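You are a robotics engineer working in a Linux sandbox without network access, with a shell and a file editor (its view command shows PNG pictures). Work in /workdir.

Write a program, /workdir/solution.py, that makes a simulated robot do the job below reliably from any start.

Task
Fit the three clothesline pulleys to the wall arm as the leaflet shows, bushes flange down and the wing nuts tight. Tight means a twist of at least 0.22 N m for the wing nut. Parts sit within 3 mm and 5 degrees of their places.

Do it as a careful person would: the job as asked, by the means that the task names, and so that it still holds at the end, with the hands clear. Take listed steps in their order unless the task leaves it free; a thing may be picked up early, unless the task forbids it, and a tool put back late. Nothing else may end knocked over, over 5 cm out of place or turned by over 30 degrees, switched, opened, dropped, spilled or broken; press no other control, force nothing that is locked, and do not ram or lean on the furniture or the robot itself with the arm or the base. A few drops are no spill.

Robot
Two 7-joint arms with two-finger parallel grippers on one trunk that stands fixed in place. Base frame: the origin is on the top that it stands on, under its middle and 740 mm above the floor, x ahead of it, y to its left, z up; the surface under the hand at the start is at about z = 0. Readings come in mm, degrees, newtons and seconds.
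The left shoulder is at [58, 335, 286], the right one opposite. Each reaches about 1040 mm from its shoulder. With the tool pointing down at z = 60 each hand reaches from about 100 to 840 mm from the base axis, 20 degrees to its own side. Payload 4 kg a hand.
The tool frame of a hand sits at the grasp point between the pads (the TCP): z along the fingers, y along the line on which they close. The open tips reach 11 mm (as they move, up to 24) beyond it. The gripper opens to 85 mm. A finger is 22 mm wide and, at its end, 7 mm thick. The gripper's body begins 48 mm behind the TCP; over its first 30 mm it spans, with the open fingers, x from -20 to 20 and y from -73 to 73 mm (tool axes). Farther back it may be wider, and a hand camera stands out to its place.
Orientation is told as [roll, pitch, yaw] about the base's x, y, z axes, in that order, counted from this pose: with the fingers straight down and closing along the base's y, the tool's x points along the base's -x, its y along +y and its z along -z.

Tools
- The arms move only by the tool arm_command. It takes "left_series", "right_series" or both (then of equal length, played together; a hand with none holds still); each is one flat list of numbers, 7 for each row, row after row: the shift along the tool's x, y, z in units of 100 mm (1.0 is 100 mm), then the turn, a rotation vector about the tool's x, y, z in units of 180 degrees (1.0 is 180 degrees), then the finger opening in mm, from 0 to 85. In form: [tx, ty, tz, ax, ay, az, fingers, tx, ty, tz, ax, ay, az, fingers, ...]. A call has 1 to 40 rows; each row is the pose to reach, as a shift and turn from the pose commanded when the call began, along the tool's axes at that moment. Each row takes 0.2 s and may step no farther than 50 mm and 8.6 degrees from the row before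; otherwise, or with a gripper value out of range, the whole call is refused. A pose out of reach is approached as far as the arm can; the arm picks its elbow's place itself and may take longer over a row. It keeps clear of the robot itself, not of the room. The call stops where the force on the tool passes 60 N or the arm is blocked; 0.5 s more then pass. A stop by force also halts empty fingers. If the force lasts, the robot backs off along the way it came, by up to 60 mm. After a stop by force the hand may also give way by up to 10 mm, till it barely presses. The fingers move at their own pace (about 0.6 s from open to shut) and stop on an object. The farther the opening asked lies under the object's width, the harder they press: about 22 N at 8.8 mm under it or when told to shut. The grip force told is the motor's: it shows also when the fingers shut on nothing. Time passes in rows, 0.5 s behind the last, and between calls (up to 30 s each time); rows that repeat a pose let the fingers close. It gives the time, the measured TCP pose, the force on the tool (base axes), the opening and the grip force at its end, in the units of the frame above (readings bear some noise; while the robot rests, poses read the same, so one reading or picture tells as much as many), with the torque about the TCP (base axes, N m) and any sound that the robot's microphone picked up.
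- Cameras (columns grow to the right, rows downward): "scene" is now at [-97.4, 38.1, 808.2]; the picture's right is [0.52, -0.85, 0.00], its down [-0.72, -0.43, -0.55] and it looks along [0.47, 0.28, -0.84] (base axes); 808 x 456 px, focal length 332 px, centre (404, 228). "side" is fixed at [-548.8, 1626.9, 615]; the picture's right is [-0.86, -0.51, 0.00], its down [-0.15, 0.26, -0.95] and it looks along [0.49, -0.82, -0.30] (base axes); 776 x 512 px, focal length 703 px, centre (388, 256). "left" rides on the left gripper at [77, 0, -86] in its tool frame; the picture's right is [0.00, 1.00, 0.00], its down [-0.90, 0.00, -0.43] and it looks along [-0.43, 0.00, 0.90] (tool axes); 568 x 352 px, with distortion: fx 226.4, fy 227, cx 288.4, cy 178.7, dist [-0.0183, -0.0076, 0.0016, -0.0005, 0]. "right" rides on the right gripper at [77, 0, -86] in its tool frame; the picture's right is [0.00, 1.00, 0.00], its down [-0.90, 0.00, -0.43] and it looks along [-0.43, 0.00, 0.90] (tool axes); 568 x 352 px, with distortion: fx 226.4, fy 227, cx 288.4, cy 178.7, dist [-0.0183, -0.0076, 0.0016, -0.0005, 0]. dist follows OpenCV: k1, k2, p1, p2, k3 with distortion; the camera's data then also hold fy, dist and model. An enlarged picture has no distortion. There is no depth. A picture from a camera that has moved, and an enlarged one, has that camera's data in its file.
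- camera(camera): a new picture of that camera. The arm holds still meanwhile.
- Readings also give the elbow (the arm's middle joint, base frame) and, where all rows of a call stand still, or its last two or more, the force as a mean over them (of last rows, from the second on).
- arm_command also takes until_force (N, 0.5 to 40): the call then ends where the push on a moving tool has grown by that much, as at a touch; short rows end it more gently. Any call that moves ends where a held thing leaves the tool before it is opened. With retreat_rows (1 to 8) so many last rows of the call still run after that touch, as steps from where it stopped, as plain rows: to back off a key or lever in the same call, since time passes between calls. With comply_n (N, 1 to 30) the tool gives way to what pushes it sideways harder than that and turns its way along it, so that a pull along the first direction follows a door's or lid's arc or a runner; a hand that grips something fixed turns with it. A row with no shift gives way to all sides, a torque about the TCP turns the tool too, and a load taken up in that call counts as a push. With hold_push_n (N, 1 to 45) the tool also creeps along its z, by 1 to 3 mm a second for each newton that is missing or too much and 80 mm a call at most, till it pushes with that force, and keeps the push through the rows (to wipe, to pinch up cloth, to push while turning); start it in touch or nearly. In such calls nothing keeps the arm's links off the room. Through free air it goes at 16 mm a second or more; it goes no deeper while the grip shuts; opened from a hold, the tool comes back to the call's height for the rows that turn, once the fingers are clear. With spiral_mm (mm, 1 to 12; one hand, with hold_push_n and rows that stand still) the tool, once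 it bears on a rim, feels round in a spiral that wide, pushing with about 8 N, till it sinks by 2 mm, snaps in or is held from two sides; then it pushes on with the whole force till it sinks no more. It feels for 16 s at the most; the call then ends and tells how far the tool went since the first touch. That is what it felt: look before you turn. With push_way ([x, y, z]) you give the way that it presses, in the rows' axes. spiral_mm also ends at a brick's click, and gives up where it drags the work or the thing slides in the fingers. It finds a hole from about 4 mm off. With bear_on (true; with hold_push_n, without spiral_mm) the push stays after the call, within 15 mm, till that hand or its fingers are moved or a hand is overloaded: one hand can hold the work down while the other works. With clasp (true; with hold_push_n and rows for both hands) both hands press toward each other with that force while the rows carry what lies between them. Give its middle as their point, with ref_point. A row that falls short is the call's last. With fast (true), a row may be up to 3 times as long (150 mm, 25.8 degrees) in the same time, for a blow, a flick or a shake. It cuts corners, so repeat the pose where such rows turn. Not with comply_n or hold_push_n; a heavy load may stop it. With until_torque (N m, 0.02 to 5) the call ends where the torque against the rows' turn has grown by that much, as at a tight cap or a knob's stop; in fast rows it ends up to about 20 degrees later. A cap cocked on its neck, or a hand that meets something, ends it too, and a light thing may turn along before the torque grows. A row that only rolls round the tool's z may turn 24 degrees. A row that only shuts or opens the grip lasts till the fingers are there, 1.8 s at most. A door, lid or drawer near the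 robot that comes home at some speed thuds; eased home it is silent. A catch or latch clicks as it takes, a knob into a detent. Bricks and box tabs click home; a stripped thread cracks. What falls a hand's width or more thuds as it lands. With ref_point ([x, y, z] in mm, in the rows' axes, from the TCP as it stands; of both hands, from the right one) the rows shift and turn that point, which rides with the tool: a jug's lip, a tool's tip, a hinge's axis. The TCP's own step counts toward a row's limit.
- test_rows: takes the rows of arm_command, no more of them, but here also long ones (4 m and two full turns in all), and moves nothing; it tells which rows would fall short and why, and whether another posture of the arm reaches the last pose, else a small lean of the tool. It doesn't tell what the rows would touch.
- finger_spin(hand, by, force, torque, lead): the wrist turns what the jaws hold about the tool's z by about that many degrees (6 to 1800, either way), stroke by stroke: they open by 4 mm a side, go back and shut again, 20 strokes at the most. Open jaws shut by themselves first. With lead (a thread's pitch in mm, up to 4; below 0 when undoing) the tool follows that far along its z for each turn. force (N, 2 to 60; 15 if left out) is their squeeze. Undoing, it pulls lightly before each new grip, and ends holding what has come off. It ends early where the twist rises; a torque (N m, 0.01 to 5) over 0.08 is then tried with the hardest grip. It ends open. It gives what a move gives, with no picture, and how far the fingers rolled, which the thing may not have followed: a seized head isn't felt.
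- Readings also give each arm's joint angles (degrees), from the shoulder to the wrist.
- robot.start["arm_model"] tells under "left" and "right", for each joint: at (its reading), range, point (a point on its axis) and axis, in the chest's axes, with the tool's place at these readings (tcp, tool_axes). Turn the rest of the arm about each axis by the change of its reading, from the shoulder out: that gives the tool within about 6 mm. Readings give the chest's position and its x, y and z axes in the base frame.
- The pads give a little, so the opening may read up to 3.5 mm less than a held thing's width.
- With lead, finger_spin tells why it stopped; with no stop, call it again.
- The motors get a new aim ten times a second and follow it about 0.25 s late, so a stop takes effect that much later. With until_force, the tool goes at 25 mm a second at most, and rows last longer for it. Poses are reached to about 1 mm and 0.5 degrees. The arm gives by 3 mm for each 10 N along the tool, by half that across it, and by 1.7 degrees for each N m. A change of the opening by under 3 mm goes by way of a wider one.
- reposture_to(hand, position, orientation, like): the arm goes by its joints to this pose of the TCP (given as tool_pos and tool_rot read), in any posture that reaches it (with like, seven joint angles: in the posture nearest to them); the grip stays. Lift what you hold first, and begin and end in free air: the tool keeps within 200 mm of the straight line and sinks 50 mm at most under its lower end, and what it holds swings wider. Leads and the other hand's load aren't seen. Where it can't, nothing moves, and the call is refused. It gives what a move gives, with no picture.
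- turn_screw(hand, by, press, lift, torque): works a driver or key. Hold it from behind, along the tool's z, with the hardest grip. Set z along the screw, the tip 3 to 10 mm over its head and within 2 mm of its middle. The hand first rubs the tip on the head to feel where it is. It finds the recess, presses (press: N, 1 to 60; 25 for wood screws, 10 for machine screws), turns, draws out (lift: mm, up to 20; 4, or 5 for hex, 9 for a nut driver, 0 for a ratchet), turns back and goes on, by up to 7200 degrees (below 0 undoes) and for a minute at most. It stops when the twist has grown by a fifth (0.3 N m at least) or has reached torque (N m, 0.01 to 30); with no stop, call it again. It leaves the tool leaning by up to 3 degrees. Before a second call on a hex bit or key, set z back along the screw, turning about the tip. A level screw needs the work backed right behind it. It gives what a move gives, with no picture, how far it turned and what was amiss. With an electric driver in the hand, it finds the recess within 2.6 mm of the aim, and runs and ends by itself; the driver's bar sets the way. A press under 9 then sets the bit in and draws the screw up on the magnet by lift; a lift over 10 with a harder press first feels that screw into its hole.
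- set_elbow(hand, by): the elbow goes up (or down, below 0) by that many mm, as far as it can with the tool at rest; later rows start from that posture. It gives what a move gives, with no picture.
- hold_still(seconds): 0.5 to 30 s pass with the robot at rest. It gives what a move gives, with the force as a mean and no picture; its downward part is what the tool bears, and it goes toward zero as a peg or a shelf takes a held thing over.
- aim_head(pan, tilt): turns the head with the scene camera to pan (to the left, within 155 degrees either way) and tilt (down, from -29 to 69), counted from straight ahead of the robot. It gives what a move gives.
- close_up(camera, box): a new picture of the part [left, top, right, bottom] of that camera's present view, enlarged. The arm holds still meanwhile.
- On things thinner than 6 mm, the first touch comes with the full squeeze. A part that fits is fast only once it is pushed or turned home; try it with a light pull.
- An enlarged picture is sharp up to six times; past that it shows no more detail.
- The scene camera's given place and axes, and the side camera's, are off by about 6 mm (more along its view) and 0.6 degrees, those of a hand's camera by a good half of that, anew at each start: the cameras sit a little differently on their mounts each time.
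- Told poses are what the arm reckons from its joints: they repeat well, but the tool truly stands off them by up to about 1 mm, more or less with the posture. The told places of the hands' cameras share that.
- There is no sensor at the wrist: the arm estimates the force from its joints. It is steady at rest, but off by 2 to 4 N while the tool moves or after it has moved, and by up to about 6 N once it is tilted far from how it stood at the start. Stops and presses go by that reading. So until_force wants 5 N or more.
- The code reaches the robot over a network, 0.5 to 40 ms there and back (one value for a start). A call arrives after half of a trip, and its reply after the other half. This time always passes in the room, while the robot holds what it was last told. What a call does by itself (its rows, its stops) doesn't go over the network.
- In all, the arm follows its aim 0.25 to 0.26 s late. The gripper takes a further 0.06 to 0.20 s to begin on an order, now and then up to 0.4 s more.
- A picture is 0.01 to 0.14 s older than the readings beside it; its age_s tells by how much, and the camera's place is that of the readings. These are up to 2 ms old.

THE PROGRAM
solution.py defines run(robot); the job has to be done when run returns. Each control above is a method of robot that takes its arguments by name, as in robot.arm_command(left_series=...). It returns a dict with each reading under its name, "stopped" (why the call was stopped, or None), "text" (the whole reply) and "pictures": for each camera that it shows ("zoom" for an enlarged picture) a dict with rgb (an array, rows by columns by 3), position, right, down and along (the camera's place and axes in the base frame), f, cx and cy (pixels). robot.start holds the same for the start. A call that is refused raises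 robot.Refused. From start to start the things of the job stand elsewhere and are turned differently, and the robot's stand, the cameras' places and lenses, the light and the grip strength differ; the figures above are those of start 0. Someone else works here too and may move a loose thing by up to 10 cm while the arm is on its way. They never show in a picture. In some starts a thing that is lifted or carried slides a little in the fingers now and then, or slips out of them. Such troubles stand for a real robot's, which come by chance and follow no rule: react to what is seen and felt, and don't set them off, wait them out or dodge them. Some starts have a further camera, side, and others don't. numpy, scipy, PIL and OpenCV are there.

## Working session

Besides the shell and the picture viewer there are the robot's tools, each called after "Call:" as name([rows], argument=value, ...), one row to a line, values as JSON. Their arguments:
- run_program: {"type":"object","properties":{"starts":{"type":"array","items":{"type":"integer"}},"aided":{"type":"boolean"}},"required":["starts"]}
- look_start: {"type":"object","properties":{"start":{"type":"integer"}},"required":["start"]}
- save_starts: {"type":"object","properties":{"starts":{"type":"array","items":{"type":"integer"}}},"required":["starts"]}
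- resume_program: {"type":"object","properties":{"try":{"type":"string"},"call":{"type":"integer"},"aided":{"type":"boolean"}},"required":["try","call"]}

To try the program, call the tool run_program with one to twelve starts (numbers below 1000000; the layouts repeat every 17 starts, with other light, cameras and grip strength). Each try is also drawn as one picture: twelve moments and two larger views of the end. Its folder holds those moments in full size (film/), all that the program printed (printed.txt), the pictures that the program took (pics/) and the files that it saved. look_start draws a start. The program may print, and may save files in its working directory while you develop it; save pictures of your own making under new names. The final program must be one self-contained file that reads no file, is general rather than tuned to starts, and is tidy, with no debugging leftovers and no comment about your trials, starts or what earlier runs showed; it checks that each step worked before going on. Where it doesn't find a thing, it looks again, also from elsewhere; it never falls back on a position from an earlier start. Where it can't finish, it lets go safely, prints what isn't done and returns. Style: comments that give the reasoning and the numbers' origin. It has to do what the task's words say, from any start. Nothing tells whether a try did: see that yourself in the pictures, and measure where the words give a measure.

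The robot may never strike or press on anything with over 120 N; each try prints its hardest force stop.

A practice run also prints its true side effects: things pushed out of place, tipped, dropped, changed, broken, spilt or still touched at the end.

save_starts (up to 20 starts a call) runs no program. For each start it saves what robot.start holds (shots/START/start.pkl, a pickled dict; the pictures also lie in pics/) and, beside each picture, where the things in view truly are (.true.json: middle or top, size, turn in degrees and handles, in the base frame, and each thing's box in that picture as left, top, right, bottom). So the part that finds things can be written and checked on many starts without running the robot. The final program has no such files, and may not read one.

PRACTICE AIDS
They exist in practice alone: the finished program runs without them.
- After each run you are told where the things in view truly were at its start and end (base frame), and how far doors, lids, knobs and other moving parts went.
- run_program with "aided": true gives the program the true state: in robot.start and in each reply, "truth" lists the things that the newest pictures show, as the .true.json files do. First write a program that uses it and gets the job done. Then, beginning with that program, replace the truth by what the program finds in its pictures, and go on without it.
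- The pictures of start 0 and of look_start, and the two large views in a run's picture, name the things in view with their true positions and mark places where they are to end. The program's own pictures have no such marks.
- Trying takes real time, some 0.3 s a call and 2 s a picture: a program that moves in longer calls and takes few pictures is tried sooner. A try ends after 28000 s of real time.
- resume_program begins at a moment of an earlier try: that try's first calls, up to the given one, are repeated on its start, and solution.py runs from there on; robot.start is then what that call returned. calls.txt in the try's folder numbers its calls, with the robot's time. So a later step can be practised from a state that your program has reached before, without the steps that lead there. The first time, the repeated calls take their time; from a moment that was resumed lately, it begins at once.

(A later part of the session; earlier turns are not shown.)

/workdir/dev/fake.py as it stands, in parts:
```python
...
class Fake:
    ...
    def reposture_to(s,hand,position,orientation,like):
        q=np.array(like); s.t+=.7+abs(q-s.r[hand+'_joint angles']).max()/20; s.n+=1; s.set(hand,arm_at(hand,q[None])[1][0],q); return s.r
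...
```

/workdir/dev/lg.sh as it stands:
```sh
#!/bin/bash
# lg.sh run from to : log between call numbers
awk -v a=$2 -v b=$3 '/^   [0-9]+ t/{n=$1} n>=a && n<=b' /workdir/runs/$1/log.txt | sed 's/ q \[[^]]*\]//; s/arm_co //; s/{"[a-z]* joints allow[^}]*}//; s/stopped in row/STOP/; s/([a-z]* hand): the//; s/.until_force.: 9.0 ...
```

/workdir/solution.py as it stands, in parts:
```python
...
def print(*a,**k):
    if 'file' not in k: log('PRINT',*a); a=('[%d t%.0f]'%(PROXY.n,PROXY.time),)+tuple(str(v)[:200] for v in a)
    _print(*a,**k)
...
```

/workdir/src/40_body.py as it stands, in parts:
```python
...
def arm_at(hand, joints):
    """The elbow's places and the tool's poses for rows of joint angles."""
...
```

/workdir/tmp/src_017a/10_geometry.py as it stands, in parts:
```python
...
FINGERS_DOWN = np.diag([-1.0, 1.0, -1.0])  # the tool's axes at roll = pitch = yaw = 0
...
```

```bash
cd /workdir; cat dev/t25.py; python3 dev/t25.py 'runs/017_*'; cat runs/017_start6/printed.txt | tail -30
```

```text
# every hold: time from closing, and how the part moved in the tool frame
import json,glob,sys,numpy as np
from scipy.spatial.transform import Rotation as R
for f in sorted(glob.glob(sys.argv[1])):
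    try: C=[json.loads(l) for l in open(f+'/calls.jsonl')]
    except Exception: continue
    out=[]
    for h in('left','right'):
        hold=None
        for c in C:
            r=c['r']; a=c['args']
            if h+'_opening' not in r: continue
            s=a.get(h+'_series')
            if s and s[-1]==0 and hold is None and r[h+'_opening']>5 and r[h+'_tool_pos'][2]<60: hold=dict(t=r['time_s'],n=c['n'],w=r[h+'_opening'],d=[])
            elif hold:
                p=np.array(r[h+'_tool_pos']); A=R.from_euler('xyz',r[h+'_tool_rot'],degrees=True).as_matrix()@np.diag([-1,1,-1])
                lost=r[h+'_opening']<hold['w']-5 or 'left the tool' in str(r['stopped'])
                for t in r.get('truth') or []:
                    d=np.array(t['centre'])-p
                    if np.linalg.norm(d)<45 and t['name']!='wall arm' and p[2]>100 and not lost: hold['d'].append((d@A)[[0,2]].round().astype(int).tolist()+[t['tilt']])
                if lost or (s and s[-1]>0):
                    out.append((hold['n'],'w%.0f'%hold['w'],('LOST after %.0f s at %s z%.0f'%(r['time_s']-hold['t'],c['name'],p[2])) if lost else '%.0fs'%(r['time_s']-hold['t']),str(hold['d'][-1:]).replace(' ',''))); hold=None
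    print(f[5:],'; '.join(' '.join(map(str,o)) for o in sorted(out)))
017_start0 71 w14 6s [[1,17,21]]; 87 w14 16s [[1,17,0]]; 119 w14 5s [[1,17,6]]; 135 w14 12s [[2,18,0]]; 150 w14 15s [[0,17,0]]; 170 w15 5s [[4,19,3]]; 187 w15 14s [[1,17,0]]; 207 w48 14s [[1,14,4]]; 224 w46 17s [[1,13,0]]; 241 w48 20s [[0,14,0]]; 262 w46 16s [[1,13,0]]; 283 w46 11s [[-1,13,26]]; 300 w46 16s [[0,13,180]]; 322 w63 8s [[-1,6,17]]; 342 w63 19s [[8,6,91]]; 358 w63 18s [[4,14,18]]; 375 w63 18s [[0,6,0]]; 396 w66 1s []; 408 w63 9s [[0,6,33]]; 424 w63 21s [[-4,10,90]]; 442 w63 19s [[-9,11,16]]; 460 w63 18s [[0,7,0]]; 481 w63 8s [[0,6,32]]; 500 w63 20s [[9,11,16]]; 518 w63 18s [[1,6,0]]; 540 w40 6s [[0,14,32]]; 556 w40 16s [[5,17,120]]; 573 w40 22s [[1,21,28]]; 590 w40 16s [[0,13,1]]; 611 w40 5s [[0,13,6]]; 669 w40 18s [[1,13,1]]
017_start1 48 w14 9s [[-1,17,30]]; 66 w30 14s [[2,15,102]]; 83 w14 19s [[3,24,30]]; 101 w15 15s [[-1,17,0]]; 121 w15 10s [[0,18,30]]; 138 w22 22s [[-5,21,103]]; 156 w14 16s [[-6,21,30]]; 173 w14 17s [[-1,17,0]]; 192 w14 16s [[1,18,0]]; 212 w48 6s [[0,14,13]]; 228 w47 18s [[1,13,0]]; 248 w46 6s [[3,14,2]]; 264 w48 15s [[5,14,0]]; 301 w48 7s [[4,15,8]]; 318 w47 15s [[1,13,180]]; 339 w63 6s [[-1,6,27]]; 381 w32 25s [[-2,-8,155]]; 410 w63 20s [[2,8,90]]; 428 w63 19s [[4,13,20]]; 445 w63 65s [[-1,6,1]]; 498 w63 59s [[0,5,1]]
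017_start11 55 w14 LOST after 3 s at arm_command z126 []; 67 w15 10s [[1,17,18]]; 95 w22 23s [[-15,16,103]]; 113 w14 20s [[-6,25,29]]; 129 w14 15s [[0,18,1]]; 164 w15 6s [[0,18,20]]; 180 w14 23s [[5,21,29]]; 198 w15 15s [[0,17,0]]; 217 w15 24s [[4,19,0]]; 238 w47 8s [[0,14,27]]; 254 w48 16s [[1,14,0]]; 274 w47 7s [[-1,14,17]]; 290 w46 14s [[0,14,180]]; 314 w48 6s [[1,14,4]]; 330 w48 15s [[0,14,180]]; 351 w63 6s [[0,6,4]]; 367 w63 22s [[-4,12,16]]; 388 w63 21s [[0,6,0]]; 408 w63 7s [[0,6,27]]; 424 w63 19s [[3,13,17]]; 442 w63 31s [[1,10,0]]; 476 w63 18s [[1,7,1]]; 497 w40 10s [[-1,13,23]]; 513 w41 12s [[5,20,116]]; 528 w40 24s [[0,22,30]]; 550 w40 16s [[1,13,1]]; 574 w40 6s [[-1,13,28]]; 590 w40 15s [[-10,16,118]]; 607 w40 21s [[2,22,29]]; 624 w40 16s [[0,13,1]]; 645 w40 9s [[3,14,19]]
017_start12 49 w14 6s [[-1,17,16]]; 67 w14 22s [[-4,22,30]]; 84 w14 17s [[-1,16,0]]; 103 w15 7s [[-1,18,17]]; 120 w14 19s [[-3,25,30]]; 137 w14 14s [[0,17,0]]; 156 w15 5s [[3,19,9]]; 172 w14 19s [[3,18,0]]; 194 w46 18s [[-2,13,0]]; 216 w48 7s [[0,15,30]]; 246 w46 17s [[1,14,0]]; 267 w48 12s [[4,14,155]]; 288 w47 17s [[5,15,180]]; 309 w63 18s [[0,6,0]]; 329 w63 6s [[1,6,8]]; 346 w39 18s [[36,-1,91]]; 379 w63 19s [[-7,12,16]]; 396 w63 17s [[1,7,1]]; 417 w67 1s []; 429 w63 7s [[1,6,6]]; 445 w63 20s [[-2,13,16]]; 463 w63 16s [[0,6,0]]; 484 w40 6s [[0,13,19]]; 500 w40 12s [[4,20,118]]; 515 w40 12s [[4,21,119]]; 530 w40 20s [[4,20,28]]; 547 w40 22s [[1,13,0]]; 568 w40 6s [[-1,13,19]]; 594 w40 15s [[0,13,1]]; 615 w40 16s [[1,13,1]]
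017_start13 57 w14 10s [[-1,18,16]]; 73 w14 21s [[-5,22,30]]; 90 w14 14s [[1,17,0]]; 122 w15 8s [[2,19,1]]; 144 w14 LOST after 2 s at arm_command z111 []; 158 w15 16s [[1,17,0]]; 177 w15 20s [[5,19,0]]; 198 w46 25s [[-1,13,0]]; 219 w46 6s [[2,14,18]]; 235 w48 15s [[-2,14,0]]; 258 w47 LOST after 2 s at arm_command z92 []; 276 w48 6s [[3,15,7]]; 299 w48 25s [[-4,15,40]]; 317 w47 16s [[0,14,0]]; 338 w63 24s [[1,6,0]]; 358 w63 8s [[0,6,35]]; 374 w65 41s [[-5,11,90]]; 402 w63 22s [[-2,12,16]]; 419 w63 20s [[2,6,0]]; 440 w63 8s [[1,6,8]]
017_start14 48 w14 11s [[2,18,37]]; 67 w22 20s [[-5,19,103]]; 84 w14 12s [[-3,25,102]]; 99 w14 28s [[-3,25,30]]; 116 w14 15s [[0,19,0]]; 135 w15 7s [[0,17,22]]; 211 w30 13s [[0,16,101]]; 227 w14 LOST after 2 s at arm_command z114 []; 239 w14 22s [[5,23,30]]; 259 w14 19s [[0,16,0]]; 280 w14 6s [[2,16,15]]; 296 w14 19s [[-5,23,30]]; 313 w15 15s [[0,17,0]]; 333 w47 7s [[1,14,27]]; 352 w48 17s [[2,13,0]]; 373 w47 8s [[-2,14,2]]; 391 w46 24s [[2,15,41]]; 407 w48 17s [[1,14,0]]; 429 w47 11s [[-2,14,6]]; 446 w48 18s [[-1,14,180]]; 468 w63 7s [[3,5,12]]; 487 w66 22s [[2,9,91]]; 504 w63 22s [[-1,12,16]]; 520 w63 28s [[-3,6,0]]; 542 w63 10s [[-1,6,32]]; 559 w63 19s [[6,17,15]]; 576 w64 22s [[0,6,0]]; 602 w63 6s [[0,5,13]]; 620 w63 20s [[-5,9,90]]; 639 w63 21s [[9,14,16]]; 657 w63 19s [[0,5,0]]; 681 w40 6s [[1,13,6]]; 726 w11 2s []; 765 w40 21s [[3,22,29]]; 783 w40 15s [[-1,13,0]]; 805 w40 7s [[1,13,19]]; 821 w40 14s [[-8,16,119]]; 837 w40 12s [[2,21,118]]; 852 w40 21s [[3,21,27]]; 869 w40 19s [[1,12,2]]
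017_start16 48 w15 9s [[-1,18,20]]; 66 w14 20s [[-4,25,30]]; 84 w15 16s [[0,18,0]]; 103 w15 16s [[2,18,0]]; 122 w15 6s [[-3,19,21]]; 141 w29 12s [[1,16,100]]; 158 w14 18s [[-5,26,30]]; 187 w15 20s [[4,18,0]]; 211 w48 6s [[1,14,6]]; 227 w47 17s [[0,14,0]]; 247 w48 6s [[3,15,28]]; 265 w47 18s [[0,14,180]]; 287 w46 6s [[-5,15,9]]; 305 w48 16s [[0,15,0]]; 326 w64 19s [[0,6,0]]; 346 w67 1s []; 358 w63 6s [[0,6,25]]; 376 w63 13s [[-4,13,90]]; 392 w63 22s [[3,14,15]]; 408 w63 24s [[0,5,0]]; 429 w63 6s [[-1,6,5]]; 448 w63 LOST after 15 s at reposture_to z123 [[-3,7,150]]; 463 w63 24s [[-3,8,90]]; 480 w63 19s [[-3,13,18]]; 498 w63 17s [[1,6,1]]; 520 w40 6s [[1,13,14]]; 551 w21 13s [[-2,17,115]]; 568 w40 21s [[0,22,29]]; 584 w40 20s [[1,12,4]]; 609 w40 16s [[0,12,1]]; 630 w40 5s [[-1,13,8]]; 646 w40 15s [[-2,13,1]]; 668 w40 20s [[3,13,0]]
017_start3 51 w14 6s [[-1,16,13]]; 67 w14 15s [[0,17,0]]; 86 w15 7s [[-1,18,29]]; 119 w14 20s [[-5,20,30]]; 137 w15 17s [[1,17,0]]; 157 w14 6s [[2,17,16]]; 175 w15 17s [[2,18,0]]; 196 w46 6s [[1,13,21]]; 213 w48 14s [[6,12,4]]; 228 w48 18s [[1,14,1]]; 249 w48 6s [[1,14,20]]; 265 w48 14s [[1,14,0]]; 286 w47 9s [[-1,13,22]]; 305 w48 17s [[-4,17,40]]; 322 w46 16s [[-1,14,0]]; 343 w63 8s [[-1,5,34]]; 363 w63 12s [[-5,10,180]]; 378 w63 23s [[-4,10,90]]; 395 w63 18s [[-9,12,15]]; 412 w63 24s [[-1,5,0]]; 432 w66 1s []; 454 w63 20s [[0,6,0]]; 477 w28 14s [[-3,26,0]]; 496 w63 8s [[0,6,18]]; 514 w63 21s [[-5,13,15]]; 531 w66 1s []; 543 w63 17s [[-1,6,0]]; 564 w40 6s [[1,14,17]]; 581 w40 12s [[-4,17,120]]; 596 w40 22s [[2,21,27]]; 613 w40 15s [[1,13,0]]; 634 w40 9s [[1,13,21]]; 699 w40 18s [[-1,13,1]]
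017_start5 50 w14 6s [[0,18,2]]; 71 w15 20s [[0,18,0]]; 92 w15 19s [[4,19,0]]; 127 w14 7s [[1,18,5]]; 144 w14 15s [[0,17,0]]; 163 w14 23s [[5,19,0]]; 180 w14 10s [[0,18,22]]; 203 w14 22s [[3,26,29]]; 221 w15 18s [[1,17,0]]; 245 w48 7s [[2,15,27]]; 262 w47 17s [[2,14,0]]; 284 w46 8s [[1,14,23]]; 301 w48 19s [[3,16,40]]; 319 w48 22s [[1,13,0]]; 344 w47 6s [[1,14,18]]; 360 w48 15s [[0,14,0]]; 383 w66 1s []; 397 w63 9s [[0,6,27]]; 419 w67 22s [[3,9,90]]; 437 w63 20s [[8,14,15]]; 455 w63 20s [[1,6,0]]; 478 w63 9s [[0,6,5]]; 499 w28 13s [[0,8,180]]; 518 w63 22s [[-3,8,90]]; 539 w63 20s [[8,12,16]]; 558 w63 21s [[0,6,0]]; 579 w63 5s [[0,6,6]]
017_start6 51 w15 6s [[-1,17,19]]; 67 w14 18s [[-5,23,30]]; 84 w14 15s [[2,18,0]]; 103 w14 7s [[2,18,18]]; 125 w22 19s [[11,16,103]]; 142 w14 20s [[-5,25,30]]; 158 w15 15s [[1,17,0]]; 191 w14 7s [[-2,19,5]]; 211 w14 17s [[2,18,0]]; 231 w48 6s [[2,14,4]]; 248 w47 13s [[5,13,4]]; 263 w45 15s [[1,13,0]]; 284 w46 10s [[-2,13,12]]; 301 w46 18s [[-1,14,1]]; 322 w48 9s [[1,14,26]]; 340 w48 16s [[5,16,0]]; 355 w47 16s [[1,13,0]]; 377 w63 6s [[1,6,26]]; 412 w63 LOST after 3 s at arm_command z119 []; 424 w63 20s [[-1,6,0]]; 444 w63 7s [[-2,6,11]]; 464 w63 LOST after 11 s at reposture_to z125 [[-3,12,54]]; 479 w63 LOST after 10 s at reposture_to z145 [[-2,7,125]]; 524 w63 31s [[0,7,0]]
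017_start7 49 w14 16s [[-1,17,0]]; 68 w15 11s [[0,17,35]]; 86 w22 29s [[-6,21,33]]; 110 w15 16s [[1,16,0]]; 129 w15 7s [[-2,19,20]]; 160 w22 18s [[-13,16,103]]; 176 w14 17s [[4,25,29]]; 193 w14 15s [[1,17,0]]; 213 w46 16s [[-1,14,0]]; 228 w46 18s [[0,13,0]]; 262 w46 16s [[1,13,25]]; 278 w48 18s [[-1,13,0]]; 299 w46 16s [[0,13,180]]; 321 w63 6s [[1,6,16]]; 337 w63 20s [[-9,13,90]]; 354 w63 13s [[-4,13,90]]; 369 w63 15s [[-4,13,90]]; 385 w63 20s [[-4,13,16]]; 402 w63 24s [[0,6,0]]; 423 w63 8s [[1,5,3]]; 441 w38 13s [[-31,10,90]]; 463 w63 19s [[3,13,15]]; 480 w63 17s [[0,6,0]]; 500 w63 6s [[-1,6,23]]; 518 w63 14s [[7,6,90]]; 534 w63 18s [[-4,12,16]]; 551 w63 17s [[1,6,0]]; 573 w40 7s [[0,13,21]]; 590 w12 12s [[8,24,98]]; 611 w17 17s [[2,23,67]]; 628 w40 17s [[0,14,0]]; 650 w40 6s [[0,13,18]]; 667 w40 21s [[1,21,29]]; 685 w40 16s [[1,13,1]]; 711 w40 8s [[1,13,33]]; 728 w40 25s [[1,13,0]]
017_start8 77 w14 8s [[-1,16,25]]; 94 w14 19s [[6,22,30]]; 111 w15 15s [[1,17,0]]; 159 w14 6s [[0,17,18]]; 175 w14 LOST after 5 s at reposture_to z126 [[4,25,102]]; 189 w14 21s [[-6,22,30]]; 207 w14 15s [[-1,17,0]]; 226 w14 LOST after 13 s at reposture_to z171 [[3,18,10]]; 244 w14 20s [[-5,27,31]]; 262 w15 15s [[-1,17,0]]; 282 w47 8s [[0,14,30]]; 298 w46 13s [[0,13,180]]; 313 w48 16s [[0,14,180]]; 335 w48 11s [[1,13,4]]; 385 w48 15s [[3,16,140]]; 401 w46 18s [[1,13,0]]; 421 w48 8s [[2,14,155]]; 472 w46 13s [[-3,14,180]]; 487 w46 20s [[0,13,180]]; 509 w63 8s [[0,6,31]]; 526 w63 LOST after 7 s at reposture_to z183 [[8,13,90]]; 540 w28 13s [[-14,14,90]]
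[779 t1934] Not done: guard on stud 1, wing nut on stud 1, wing nut on stud 2, wing nut on stud 3, tightening stud 1, tightening stud 2, tightening stud 3.
[779 t1934] end real 4470 cpu 805
```

```bash
cd /workdir; cat src/10_geometry.py src/20_shapes.py src/40_body.py > solution.py; cat >> solution.py <<'E'

def run(robot):
    np.set_printoptions(suppress=True,precision=0,linewidth=200)
    r=robot.start; q0=np.array(r['left_joint angles']); q1=np.array([10.8,46.36,43.58,140.26,-60.43,81.14,-132.7])
    print(q0, r['right_tool_pos'], r['right_elbow'], r['left_opening'])
    def go(q,tag):
        P=arm_at('left',q[None])[1][0]
        a=Rotation.from_matrix(P[:3,:3]@FINGERS_DOWN).as_euler('xyz',degrees=True)
        try:
            r=robot.reposture_to(hand='left',position=P[:3,3].tolist(),orientation=a.tolist(),like=q.tolist())
            print(tag,'ok',q,np.array(r['left_joint angles']),r['time_s'],r['left_elbow'],r['stopped']); return True
        except robot.Refused as e:
            print(tag,'REF',q,e); return False
    if not go(q1,'full'):
        for s in (.25,.5,.75,.9,1): go(q0+(q1-q0)*s,'s%.2f'%s)
    go(q0,'back')
    for s in (1,.9,.75,.5):
        if go(q0+(q1-q0)*s,'direct%.2f'%s): break
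E
```

```text
(no output)
```

Call:
resume_program(try="017_start14", call=85)

```text
start 14: the program ran to its end; ended at 165 s after 8 calls; force stops 0; side effects: polea bush1 is still touched; picture: runs/018_start14/film.png
truly, at the start (base frame, mm): wall arm middle [173.0, 121.0, 40.0], turned -88.0 degrees; flanged bush middle [412.0, 305.0, 12.0], turned -175.0 degrees; pulley sheave middle [365.0, 95.0, 9.0], turned -180.0 degrees; line guard middle [144.0, -234.0, 18.0], turned 47.0 degrees; flanged bush middle [280.0, 468.0, 12.0], turned -59.0 degrees; pulley sheave middle [221.0, 385.0, 9.0], turned 76.0 degrees; line guard middle [438.0, 6.0, 18.0], turned 5.0 degrees; flanged bush middle [287.0, 268.0, 12.0], turned 176.0 degrees; pulley sheave middle [332.0, 404.0, 9.0], turned 1.0 degrees; line guard middle [372.0, 172.0, 18.0], turned 1.0 degrees; wing nut middle [552.0, -165.0, 11.0], turned 62.0 degrees; wing nut middle [72.0, -85.0, 11.0], turned 154.0 degrees; wing nut middle [326.0, -54.0, 11.0], turned -166.0 degrees; leaflet middle [569.0, 150.0, 133.0], turned -90.0 degrees
truly, at the end (base frame, mm): wall arm middle [173.0, 121.0, 40.0], turned -88.0 degrees; flanged bush middle [412.0, 305.0, 12.0], turned -175.0 degrees; pulley sheave middle [365.0, 95.0, 9.0], turned -180.0 degrees; line guard middle [144.0, -234.0, 18.0], turned 47.0 degrees; flanged bush middle [249.0, 159.0, 108.0], turned 123.0 degrees; pulley sheave middle [221.0, 385.0, 9.0], turned 76.0 degrees; line guard middle [438.0, 6.0, 18.0], turned 5.0 degrees; flanged bush middle [287.0, 268.0, 12.0], turned 176.0 degrees; pulley sheave middle [332.0, 404.0, 9.0], turned 1.0 degrees; line guard middle [372.0, 172.0, 18.0], turned 1.0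 degrees; wing nut middle [552.0, -165.0, 11.0], turned 62.0 degrees; wing nut middle [72.0, -85.0, 11.0], turned 154.0 degrees; wing nut middle [326.0, -54.0, 11.0], turned -166.0 degrees; leaflet middle [569.0, 150.0, 133.0], turned -90.0 degrees
[  5.  27.   0. 126. -33.  56. -24.] [429.5, -163.8, 371.8] [180.0, -355.2, 689.0] 14.0
full REF [  11.   46.   44.  140.  -60.   81. -133.] it found no way there; nothing moved
s0.25 ok [  6.  32.  11. 130. -40.  62. -51.] [  6.  32.  11. 130. -39.  62. -51.] 157.2 [281.9, 312.1, 642.9] None
s0.50 ok [  8.  37.  22. 133. -47.  68. -78.] [  7.  36.  21. 134. -46.  68. -78.] 159.2 [309.1, 305.8, 624.3] None
s0.75 ok [   9.   42.   33.  137.  -53.   75. -106.] [   9.   40.   33.  138.  -53.   74. -106.] 161.3 [333.0, 294.1, 604.0] None
s0.90 ok [  10.   44.   39.  139.  -58.   79. -122.] [  10.   43.   39.  140.  -57.   78. -122.] 162.8 [346.9, 286.0, 591.0] None
s1.00 ok [  11.   46.   44.  140.  -60.   81. -133.] [  11.   45.   44.  142.  -60.   80. -133.] 164.1 [354.8, 281.9, 582.0] None
back REF [  5.  27.   0. 126. -33.  56. -24.] it found no way there; nothing moved
direct1.00 ok [  11.   46.   44.  140.  -60.   81. -133.] [  11.   45.   44.  142.  -59.   80. -133.] 164.8 [354.8, 281.9, 582.0] None
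```

```bash
cd /workdir; dev/lg.sh 017_start8 337 376 230 | grep -v "clue" | head -120
```

```text
 337 t698 repost r 0 [459.9,-330.6,219.9] [-0.3,0.1,-180.0] F [0.1,0.6,0.6] T -0.05 op 62.4 
 make_room -> (arr(7,),arr(7,)) 0.1s
 338 t702 repost l 0 [322.1,40.1,133.2] [-0.3,3.8,60.1] F [-1.5,-0.3,-1.4] T -0.2 op 48.1 
 travel -> stance(left [ 311. -4. 133. -180. -4. -120.] q[ 45. 24. 0. 113. -5. 42. 79.] cost 0.0) 0.1s
INJECT sheave u 1.04 lean 4 [314. 6.]
 339 t704 l 6 [315.0,11.4,133.6] [-0.1,3.6,59.9] F [-1.4,0.6,-2.7] T -0.14 op 56.7 
 341 t706 l 1 [315.1,11.6,133.7] [-0.2,3.6,59.9] F [-2.3,0.7,-2.3] T -0.13 op 0.0 
PRINT the sheave has left the left hand
LOSE sheave[314. 10. 111. 60.] tilt 4
 342 t708 l 1 [315.1,11.6,133.7] [-0.2,3.6,59.9] F [-2.3,0.8,-2.2] T -0.13 op 62.1 
STEP at call 342 real 1301 cpu 172 [1,1,2] [array([ 0.1,-0.7,-6.2]),array([-3.9,-1.6,-1.7])] loose 7
SEARCH sheave
TRAVEL 493 stances 
 343 t714 repost l 0 [336.2,0.4,380.0] [0.0,-0.2,9.9] F [-1.9,-0.1,-3.2] T -0.12 op 62.1 
 travel -> stance(left [ 336. 1. 380. -180. 0. -170.] q[ 50. 16. 0. 74. -0. 90. 120.] cost 0.0) 0.0s
SCAN left
 locate pulley sheave 0.13 [349.1 19.9 16. 0. -0. 0. ] moved [-4.2 20.2 -0. ] true [339.0,5.0] z16.0 yaw -34.0 tilt 90 0.1s
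 locate pulley sheave 0.62 [345.7 13.5 40.1 99.7 88.2 -24.2] moved [ 1.4 13.8 0.1] true [339.0,5.0] z16.0 yaw -34.0 tilt 90 1.1s
 find_leaning -> (0.61,[335.27 -1.49 41.86 87.51 82.03 143.58]) 34.5s
 identify -> sheave[ 336. -1. 40. -124.] tilt 90 35.8s
RESCUE sheave[ 336. -1. 40. -124.] tilt 90
PICK (left,load(w48 lean 72),14.33,arr(3,3)) sheave[ 336. -1. 40. -124.] tilt 90
TRAVEL 6 stances
 347 t756 repost l 0 [349.6,7.9,130.6] [-31.0,-15.1,-114.8] F [-1.5,-1.1,-1.0] T -0.21 op 62.1 
 travel -> stance(left [ 349. 8. 51. -149. 15. 65.] q[ 35. 48. -0. 78. -18. 84. -89.] cost 7.6) 0.0s
 locate pulley sheave 0.23 [340.8 11.3 15.9 0. 0. 0. ] moved [ 9.7 12.7 -0.1] true [339.0,5.0] z16.0 yaw -34.0 tilt 90 0.1s
 locate pulley sheave 0.76 [345. 13.3 39. -69.8 88.3 166.5] moved [22.9 14.7 -1. ] true [339.0,5.0] z16.0 yaw -34.0 tilt 90 1.1s
 identify -> sheave[346. 14. 40. 56.] tilt 89 1.2s
SCAN left
TRAVEL 3 stances
 351 t767 repost l 0 [339.9,-0.5,123.8] [15.5,-16.9,51.7] F [-3.3,1.6,-1.7] T -0.35 op 62.1 
 travel -> stance(left [ 340. -1. 53. 164. 17. -128.] q[57. 42. 0. 84. 11. 74. 64.] cost 4.6) 0.0s
 locate pulley sheave 0.17 [343.7 16.9 16.1 0. -0. -0. ] moved [-1.6 0.1 0.1] true [339.0,5.0] z16.0 yaw -34.0 tilt 90 0.1s
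 locate pulley sheave 0.83 [343.8 12.7 39.2 125.4 88.9 1.5] moved [ 7.5 -4.1 -0.8] true [339.0,5.0] z16.0 yaw -34.0 tilt 90 1.1s
 identify -> sheave[ 334. -3. 40. -124.] tilt 89 1.2s
SCAN left
TRAVEL 6 stances
 355 t778 repost l 0 [347.6,6.3,130.7] [-30.9,-14.9,-114.8] F [-1.4,0.0,-0.8] T -0.05 op 62.1 
 travel -> stance(left [ 347. 6. 51. -149. 15. 65.] q[ 36. 48. 0. 78. -18. 84. -90.] cost 6.7) 0.0s
 locate pulley sheave 0.23 [341.1 11.5 15.9 -0. -0. 2.5] moved [12.2 14.3 -0.1] true [339.0,5.0] z16.0 yaw -34.0 tilt 90 0.1s
 locate pulley sheave 0.73 [345. 13.4 39.4 79.8 87.2 -43.9] moved [25.1 16.2 -0.6] true [339.0,5.0] z16.0 yaw -34.0 tilt 90 1.0s
 identify -> sheave[345. 14. 40. 56.] tilt 90 1.1s
SCAN left
TRAVEL 3 stances
 359 t789 repost l 0 [340.0,-0.9,123.8] [15.7,-16.8,51.4] F [-2.5,0.6,-3.8] T -0.27 op 62.1 
 travel -> stance(left [ 340. -1. 53. 164. 17. -129.] q[57. 42. -0. 84. 11. 74. 64.] cost 4.5) 0.0s
 locate pulley sheave 0.17 [345.7 15.6 15.9 -0. 0.1 -0. ] moved [ 0.6 -1.1 -0.1] true [339.0,5.0] z16.0 yaw -34.0 tilt 90 0.1s
 locate pulley sheave 0.83 [343.9 12.7 39.2 122.4 88.9 -1.6] moved [ 7.8 -3.9 -0.8] true [339.0,5.0] z16.0 yaw -34.0 tilt 90 1.0s
 identify -> sheave[ 334. -3. 40. -124.] tilt 89 1.1s
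SCAN left
PRINT the place is not where it is seen from afar
STEP at call 362 real 1552 cpu 217 [1,1,2] [array([ 0.1,-0.7,-6.2]),array([-3.9,-1.6,-1.7])] loose 8
SEARCH sheave
RESCUE sheave[ 334. -3. 40. -124.] tilt 89
PICK (left,load(w48 lean 66),13.10,arr(3,3)) sheave[ 334. -3. 40. -124.] tilt 89
TRAVEL 6 stances
 363 t800 repost l 0 [347.8,8.0,131.2] [-32.1,-20.0,-111.4] F [-5.5,0.4,-0.6] T 0.04 op 62.1 
 travel -> stance(left [ 348. 8. 50. -148. 20. 69.] q[ 32. 48. 0. 80. -23. 83. -86.] cost 7.0) 0.0s
 locate pulley sheave 0.23 [341.5 9.1 16.2 -0. 0. -0. ] moved [13. 13.5 0.2] true [339.0,5.0] z16.0 yaw -34.0 tilt 90 0.1s
 locate pulley sheave 0.74 [345. 13.5 39.2 76.7 87.5 -47. ] moved [25.6 17.9 -0.8] true [339.0,5.0] z16.0 yaw -34.0 tilt 90 1.1s
 identify -> sheave[346. 14. 40. 56.] tilt 89 1.2s
SCAN left
TRAVEL 6 stances
 367 t809 repost l 0 [338.7,-1.8,124.1] [16.3,-22.5,50.0] F [-2.6,-0.1,-2.9] T -0.32 op 62.1 
 travel -> stance(left [ 339. -2. 51. 164. 23. -130.] q[ 39. 50. -40. 82. 38. 87. 40.] cost 7.6) 0.0s
 locate pulley sheave 0.18 [338. 3.9 16. -0. 0.1 0. ] moved [ -8.4 -14.4 -0. ] true [339.0,5.0] z16.0 yaw -34.0 tilt 90 0.1s
 locate pulley sheave 0.83 [333.4 -2.6 39.2 -76.3 87.7 -20.2] moved [ -3.9 -20.9 -0.8] true [339.0,5.0] z16.0 yaw -34.0 tilt 90 1.1s
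 identify -> sheave[ 333. -3. 40. -124.] tilt 89 1.2s
SCAN left
TRAVEL 6 stances
 371 t819 repost l 0 [347.8,7.7,131.2] [-32.2,-20.3,-111.2] F [-2.1,0.9,-1.9] T -0.09 op 62.1 
 travel -> stance(left [ 347. 7. 50. -148. 20. 69.] q[ 32. 48. 0. 80. -23. 83. -86.] cost 7.1) 0.0s
 locate pulley sheave 0.23 [341.2 9.1 16. 0. 0. -0. ] moved [13.1 13.9 0. ] true [339.0,5.0] z16.0 yaw -34.0 tilt 90 0.1s
 locate pulley sheave 0.75 [344.9 13.7 39.1 76.3 87.5 -47.4] moved [25.8 18.4 -0.9] true [339.0,5.0] z16.0 yaw -34.0 tilt 90 1.1s
 identify -> sheave[345. 14. 40. 56.] tilt 89 1.2s
SCAN left
TRAVEL 6 stances
 375 t828 repost l 0 [338.7,-2.1,124.1] [16.2,-22.4,49.8] F [-3.9,0.4,-1.5] T -0.36 op 62.1 
 travel -> stance(left [ 339. -1. 51. 164. 23. -130.] q[ 39. 50. -40. 82. 38. 87. 40.] cost 7.6) 0.0s
```

```bash
cd /workdir; dev/lg.sh 017_start8 541 600 230 | grep -v "clue\|locate" | head -120
```

```text
 541 t1487 l 9 [276.9,77.6,133.2] [0.5,-29.9,-148.9] F [-2.5,0.3,-0.5] T -0.16 op 28.1 
PUT_DOWN left arr(3,3) 
TRAVEL 1 stances
 REFUSED reposture_to {'hand': 'left','position': [190.6404065764804,70.00000000000014,138.0322489361455],'orientation': [1.4785769204836848e-14,43.999999999999986,2.1513827544280785e-14],'like': [8.323133942213076,45.181459009816
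PRINT reposture_to was refused: it found no way there; nothing moved
STEP at call 541 real 3783 cpu 691 [2,2,2] [array([ 0.1,-0.7,-6.2]),array([-3.9,-1.6,-1.7])] loose 5
PUT_DOWN left
TRAVEL 3 stances
 542 t1488 repost l 0 [205.8,79.8,133.1] [0.5,-29.9,-148.9] F [-1.1,0.7,-2.5] T -0.05 op 28.1 
 travel -> stance(left [206. 80. 37. 180. 30. 31.] q[ 31. 23. 0. 127. -35. 51. -35.] cost 3.6) 0.0s
SCAN left
REFIT_LOAD left
 546 t1495 l 20 {f} [206.1,78.4,42.8] [0.3,-28.8,-148.3] F [-2.5,-1.6,-1.5] T 0.01 op 28.1 
 547 t1496 l 3 {f} [205.9,78.1,37.3] [0.3,-29.1,-148.4] F [-2.4,-0.8,4.7] T 0.0 op 28.1 
 548 t1497 l 1 [205.9,78.1,37.2] [0.3,-29.1,-148.3] F [-2.9,-1.3,-0.9] T -0.02 op 41.6 
 549 t1499 l 7 [205.7,78.5,119.3] [0.6,-28.6,-148.4] F [-2.5,-0.1,-1.4] T -0.22 op 41.6 
STEP at call 549 real 3807 cpu 693 [2,2,2] [array([ 0.1,-0.7,-6.2]),array([-3.9,-1.6,-1.7])] loose 6
SEARCH guard
RESCUE guard[175. 61. 31. 121.] tilt 90
PICK (left,load(w28 lean 54),26.67,arr(3,3)) guard[175. 61. 31. 121.] tilt 90
TRAVEL 1 stances
 550 t1508 repost l 0 [206.3,80.3,179.0] [-0.8,35.8,31.0] F [-2.0,1.6,-1.2] T 0.02 op 41.6 
 551 t1509 repost l 0 [206.2,80.3,118.5] [-0.8,36.0,31.0] F [-2.4,0.2,1.2] T 0.04 op 41.6 
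 travel -> stance(left [ 207. 80. 38. -179. -36. -149.] q[ -9. 39. -51. 126. -7. 41. 116.] cost 3.0) 0.0s
 identify -> guard[206. 80. 33. -59.] tilt 92 4.4s
SCAN left
TRAVEL ()
PRINT no posture with a free way to it reaches the place
STEP at call 554 real 3836 cpu 698 [2,2,2] [array([ 0.1,-0.7,-6.2]),array([-3.9,-1.6,-1.7])] loose 6
SEARCH guard
RESCUE guard[206. 80. 33. -59.] tilt 92
PICK (right,load(w28 lean 72),40.19,arr(3,3)) guard[206. 80. 33. -59.] tilt 92
 555 t1516 r 1 [459.5,-330.1,379.8] [-0.2,0.1,-179.9] F [-0.2,0.7,0.1] T -0.08 op 42.4 
TRAVEL 2 stances
MAKE_ROOM left stance(right [ 176. 62. 38. -178. -20. 31.] q[ 85. 22. -0. 125. 38. 24. -87.] cost 5.6)
 556 t1517 repost l 0 [206.8,80.5,178.7] [-0.9,35.8,31.0] F [-2.3,0.1,-1.5] T -0.11 op 41.6 
 557 t1523 repost l 0 [163.2,716.9,220.3] [0.0,-0.2,-104.8] F [-0.3,-2.1,-1.7] T -0.18 op 41.6 
 make_room -> (arr(7,),arr(7,)) 0.1s
 558 t1526 repost r 0 [433.4,-105.3,237.9] [10.5,13.4,-170.2] F [-0.8,0.8,1.0] T -0.1 op 42.4 
 559 t1529 repost r 0 [175.5,61.5,119.7] [-1.6,19.7,-149.3] F [-0.5,0.4,1.6] T -0.2 op 42.4 
 travel -> stance(right [ 176. 62. 38. -178. -20. 31.] q[ 85. 22. -0. 125. 38. 24. -87.] cost 5.6) 0.1s
 identify -> guard[174. 59. 31. 121.] tilt 90 4.5s
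SCAN right
TRAVEL 1 stances
 563 t1536 repost r 0 [175.3,61.3,180.3] [-1.8,19.8,-149.4] F [-0.4,0.4,-0.5] T -0.36 op 42.4 
 564 t1547 repost r 0 [204.5,76.2,119.3] [-1.0,17.8,30.3] F [1.3,-0.5,-0.4] T -0.09 op 42.4 
 travel -> stance(right [ 204. 77. 37. -179. -18. -149.] q[ 39. 46. -43. 90. 18. 69. 126.] cost 3.0) 0.0s
 identify -> guard[207. 77. 31. -60.] tilt 90 4.3s
SCAN right
TRAVEL 2 stances
 568 t1563 repost r 0 [176.9,59.6,179.2] [0.2,18.4,-150.0] F [0.9,0.9,1.3] T -0.17 op 42.4 
 569 t1564 repost r 0 [175.7,60.2,119.2] [0.5,18.6,-149.9] F [-0.4,-0.3,-0.6] T 0.08 op 42.4 
 travel -> stance(right [176. 60. 37. 180. -18. 30.] q[ 85. 23. -0. 122. 34. 28. -84.] cost 4.9) 0.0s
 identify -> guard[174. 58. 31. 121.] tilt 90 4.6s
SCAN right
TRAVEL 1 stances
 573 t1571 repost r 0 [175.3,60.2,179.2] [0.4,18.6,-149.9] F [1.9,0.2,0.9] T -0.24 op 42.4 
 574 t1582 repost r 0 [204.2,76.3,119.4] [-0.8,17.9,30.2] F [1.6,1.2,0.1] T -0.15 op 42.4 
 travel -> stance(right [ 204. 76. 37. -179. -18. -150.] q[ 39. 46. -43. 90. 18. 68. 126.] cost 3.0) 0.0s
 identify -> guard[206. 77. 31. -60.] tilt 89 4.6s
SCAN right
PRINT the place is not where it is seen from afar
STEP at call 577 real 3966 cpu 716 [2,2,2] [array([ 0.1,-0.7,-6.2]),array([-3.9,-1.6,-1.7])] loose 6
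SEARCH guard
RESCUE guard[206. 77. 31. -60.] tilt 89
PICK (right,load(w28 lean 72),32.07,arr(3,3)) guard[206. 77. 31. -60.] tilt 89
TRAVEL 3 stances
 578 t1598 repost r 0 [175.4,59.7,180.2] [-0.6,17.4,-149.9] F [-0.1,-0.2,-0.7] T -0.22 op 42.4 
 579 t1600 repost r 0 [175.7,59.5,119.3] [-0.5,17.3,-149.9] F [0.0,0.6,-0.2] T -0.14 op 42.4 
 travel -> stance(right [ 176. 60. 38. -179. -17. 30.] q[ 84. 23. 0. 123. 31. 27. -80.] cost 4.9) 0.0s
 identify -> guard[174. 59. 31. 121.] tilt 90 4.5s
SCAN right
TRAVEL 1 stances
 583 t1607 repost r 0 [175.6,59.6,180.0] [-0.6,17.4,-149.9] F [2.1,0.8,0.8] T -0.2 op 42.4 
 584 t1617 repost r 0 [204.4,76.8,119.0] [-0.6,17.9,30.4] F [0.5,-0.3,-0.6] T -0.19 op 42.4 
 travel -> stance(right [ 204. 77. 37. -180. -18. -150.] q[ 39. 46. -43. 90. 18. 68. 126.] cost 18.0) 0.0s
 identify -> guard[206. 78. 32. -59.] tilt 90 4.7s
SCAN right
TRAVEL 2 stances
 588 t1634 repost r 0 [176.8,59.4,179.7] [0.7,18.3,-148.3] F [-0.1,0.7,0.0] T -0.24 op 42.4 
 589 t1635 repost r 0 [176.5,59.8,118.9] [0.5,18.7,-148.9] F [0.6,1.1,0.1] T -0.2 op 42.4 
 travel -> stance(right [176. 60. 37. 180. -18. 31.] q[ 85. 23. 0. 123. 34. 28. -83.] cost 4.9) 0.0s
 identify -> guard[174. 59. 31. 121.] tilt 90 4.4s
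SCAN right
TRAVEL 1 stances
 593 t1642 repost r 0 [176.8,59.5,179.6] [0.4,18.7,-148.9] F [0.3,2.2,0.4] T -0.39 op 42.4 
 594 t1652 repost r 0 [204.4,76.5,119.4] [-0.9,17.9,30.4] F [0.8,-0.5,0.1] T -0.18 op 42.4 
 travel -> stance(right [ 204. 77. 37. -179. -18. -150.] q[ 39. 46. -43. 90. 18. 68. 126.] cost 18.0) 0.0s
 identify -> guard[206. 78. 32. -59.] tilt 90 4.5s
SCAN right
PRINT the place is not where it is seen from afar
STEP at call 597 real 4083 cpu 735 [2,2,2] [array([ 0.1,-0.7,-6.2]),array([-3.9,-1.6,-1.7])] loose 6
SEARCH guard
RESCUE guard[206. 78. 32. -59.] tilt 90
PICK (right,load(w28 lean 72),32.23,arr(3,3)) guard[206. 78. 32. -59.] tilt 90
TRAVEL 2 stances
 598 t1669 repost r 0 [177.0,60.1,179.4] [0.5,18.3,-148.6] F [0.5,0.3,1.2] T -0.12 op 42.4 
 599 t1670 repost r 0 [176.2,59.7,118.7] [0.7,18.5,-148.4] F [-0.6,0.2,0.4] T -0.05 op 42.4 
 travel -> stance(right [177. 60. 37. 180. -18. 31.] q[ 85. 23. 0. 123. 34. 27. -83.] cost 4.8) 0.0s
```

```bash
cd /workdir; dev/lg.sh 017_start8 559 568 200 | grep "locate\|identify"; cat dev/show.py; cat dev/reg.py
```

```text
 locate line guard 0.12 [183.2 70.5 -0. -0. 0. -82.3] moved [-5.6 1. -0. ] true [190.0,68.0] z0.0 yaw -59.0 tilt 90 0.9s
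 locate line guard 0.21 [202.3 52.9 13.6 54.7 86. 175.8] moved [ 31.5 -16.6 -0.3] true [190.0,68.0] z0.0 yaw -59.0 tilt 90 1.4s
 locate line guard 0.22 [ 175.8 65.2 35.9 -180. 0. 108.9] moved [-13. -4.3 -0.1] true [190.0,68.0] z0.0 yaw -59.0 tilt 90 0.8s
 locate line guard 0.65 [174.4 58.7 31.3 90. 0.7 120.7] moved [ 3.6 -10.8 0.1] true [190.0,68.0] z0.0 yaw -59.0 tilt 90 1.3s
 identify -> guard[174. 59. 31. 121.] tilt 90 4.5s
 locate line guard 0.22 [202.2 74. -0. 0.2 -0. -58.7] moved [10.5 4.8 -0. ] true [190.0,68.0] z0.0 yaw -59.0 tilt 90 0.8s
 locate line guard 0.41 [208.8 64. 14.5 12.4 84.4 134. ] moved [35.2 -5.1 0.6] true [190.0,68.0] z0.0 yaw -59.0 tilt 90 1.3s
 locate line guard 0.29 [201.8 75.1 35.9 179.9 -0. 121.3] moved [10.1 6. -0.1] true [190.0,68.0] z0.0 yaw -59.0 tilt 90 0.9s
 locate line guard 0.48 [207.5 77.6 28.3 90.4 -0.3 -60.2] moved [33.8 8.5 -2.9] true [190.0,68.0] z0.0 yaw -59.0 tilt 90 1.3s
 identify -> guard[207. 77. 31. -60.] tilt 90 4.3s
from scans import *
def shape_of(n):
    if isinstance(n,str): return {'flanged bush':BUSH,'pulley sheave':SHEAVE,'line guard':GUARD,'wing nut':NUT,'stud':STUD,'wall arm':WALL_ARM}[n]
    gap,tip=n/2,tip_reach(n)
    return Shape(*[block((-11.5, 11.5), sorted((side * (gap + 0.2), side * (gap + 9))), (tip - 60, tip + 0.5)) for side in (1, -1)])
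def shown(run,n,blocked=True):
    f='runs/'+run; R=[r for r in records(f+'/locate.pkl') if r['n']==n]
    if not R: return picture(f,n)['rgb']
    v=view_of(f,R[0]); im=v.rgb.copy()
    if blocked: im[v.blocked>0]=im[v.blocked>0]*.6+np.array([60,0,60])
    r=max(R,key=lambda r:r['result'][0]); S=[(shape_of(a),b) for a,b in r['screens']]
    try:
        draw(v,shape_of(r['name']),r['pose'],S,im,(0,255,255)); draw(v,shape_of(r['name']),r['result'][1],S,im)
    except Exception as e: print(e)
    return im
if __name__=='__main__':
    A=[a.split(':') for a in sys.argv[1:]]; L=[(a[0],int(n)) for a in A for n in a[1].split(',')]
    sheet([shown(*l) for l in L],'tmp/show.png',cols=min(3,len(L)) if len(L)!=4 else 2,labels=['%s %d'%l for l in L])
from show import *
import functools
@functools.lru_cache(None)
def index(folder):
    calls=[int(l.split()[0]) for l in open(folder+'/calls.txt') if 'close_up' in l]
    files=sorted(glob.glob(folder+'/pics/*_zoom.png'),key=lambda p:int(os.path.basename(p).split('_')[0]))
    return dict(zip(calls[::-1],files[::-1])) if len(files)<=len(calls) else dict(zip(calls,files))
def view(f,r):
    p=index(f)[r['n']]; j=json.load(open(p[:-3]+'json')); j['rgb']=cv2.imread(p)[...,::-1].copy()
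    v=View(j,r['mounting']); v.blocked=cv2.imdecode(r['blocked'],0); return v
def cases(pattern,names=None):
    for f in sorted(glob.glob(pattern)):
        if not os.path.exists(f+'/locate.pkl'): continue
        for r in records(f+'/locate.pkl'):
            if r['n'] in index(f) and (names is None or r['name'] in names): yield f,r
def rerun(f,r,fn):
    return fn(view(f,r),shape_of(r['name']),r['pose'],r['shifts'],r['leeway'],r['turns'],[(shape_of(a),b) for a,b in r['screens']],r['axes'])
```

```bash
cd /workdir; dev/lg.sh 017_start8 559 568 200 | grep -c . ; grep -n "close_up" runs/017_start8/calls.txt | sed -n '/^56[0-9]/p'; python3 dev/show.py 017_start8:561,566 2>&1 | tail -3
```

```text
20
561:561 1530.1 s close_up
562:562 1534.6 s close_up
566:566 1547.8 s close_up
567:567 1552.1 s close_up
```

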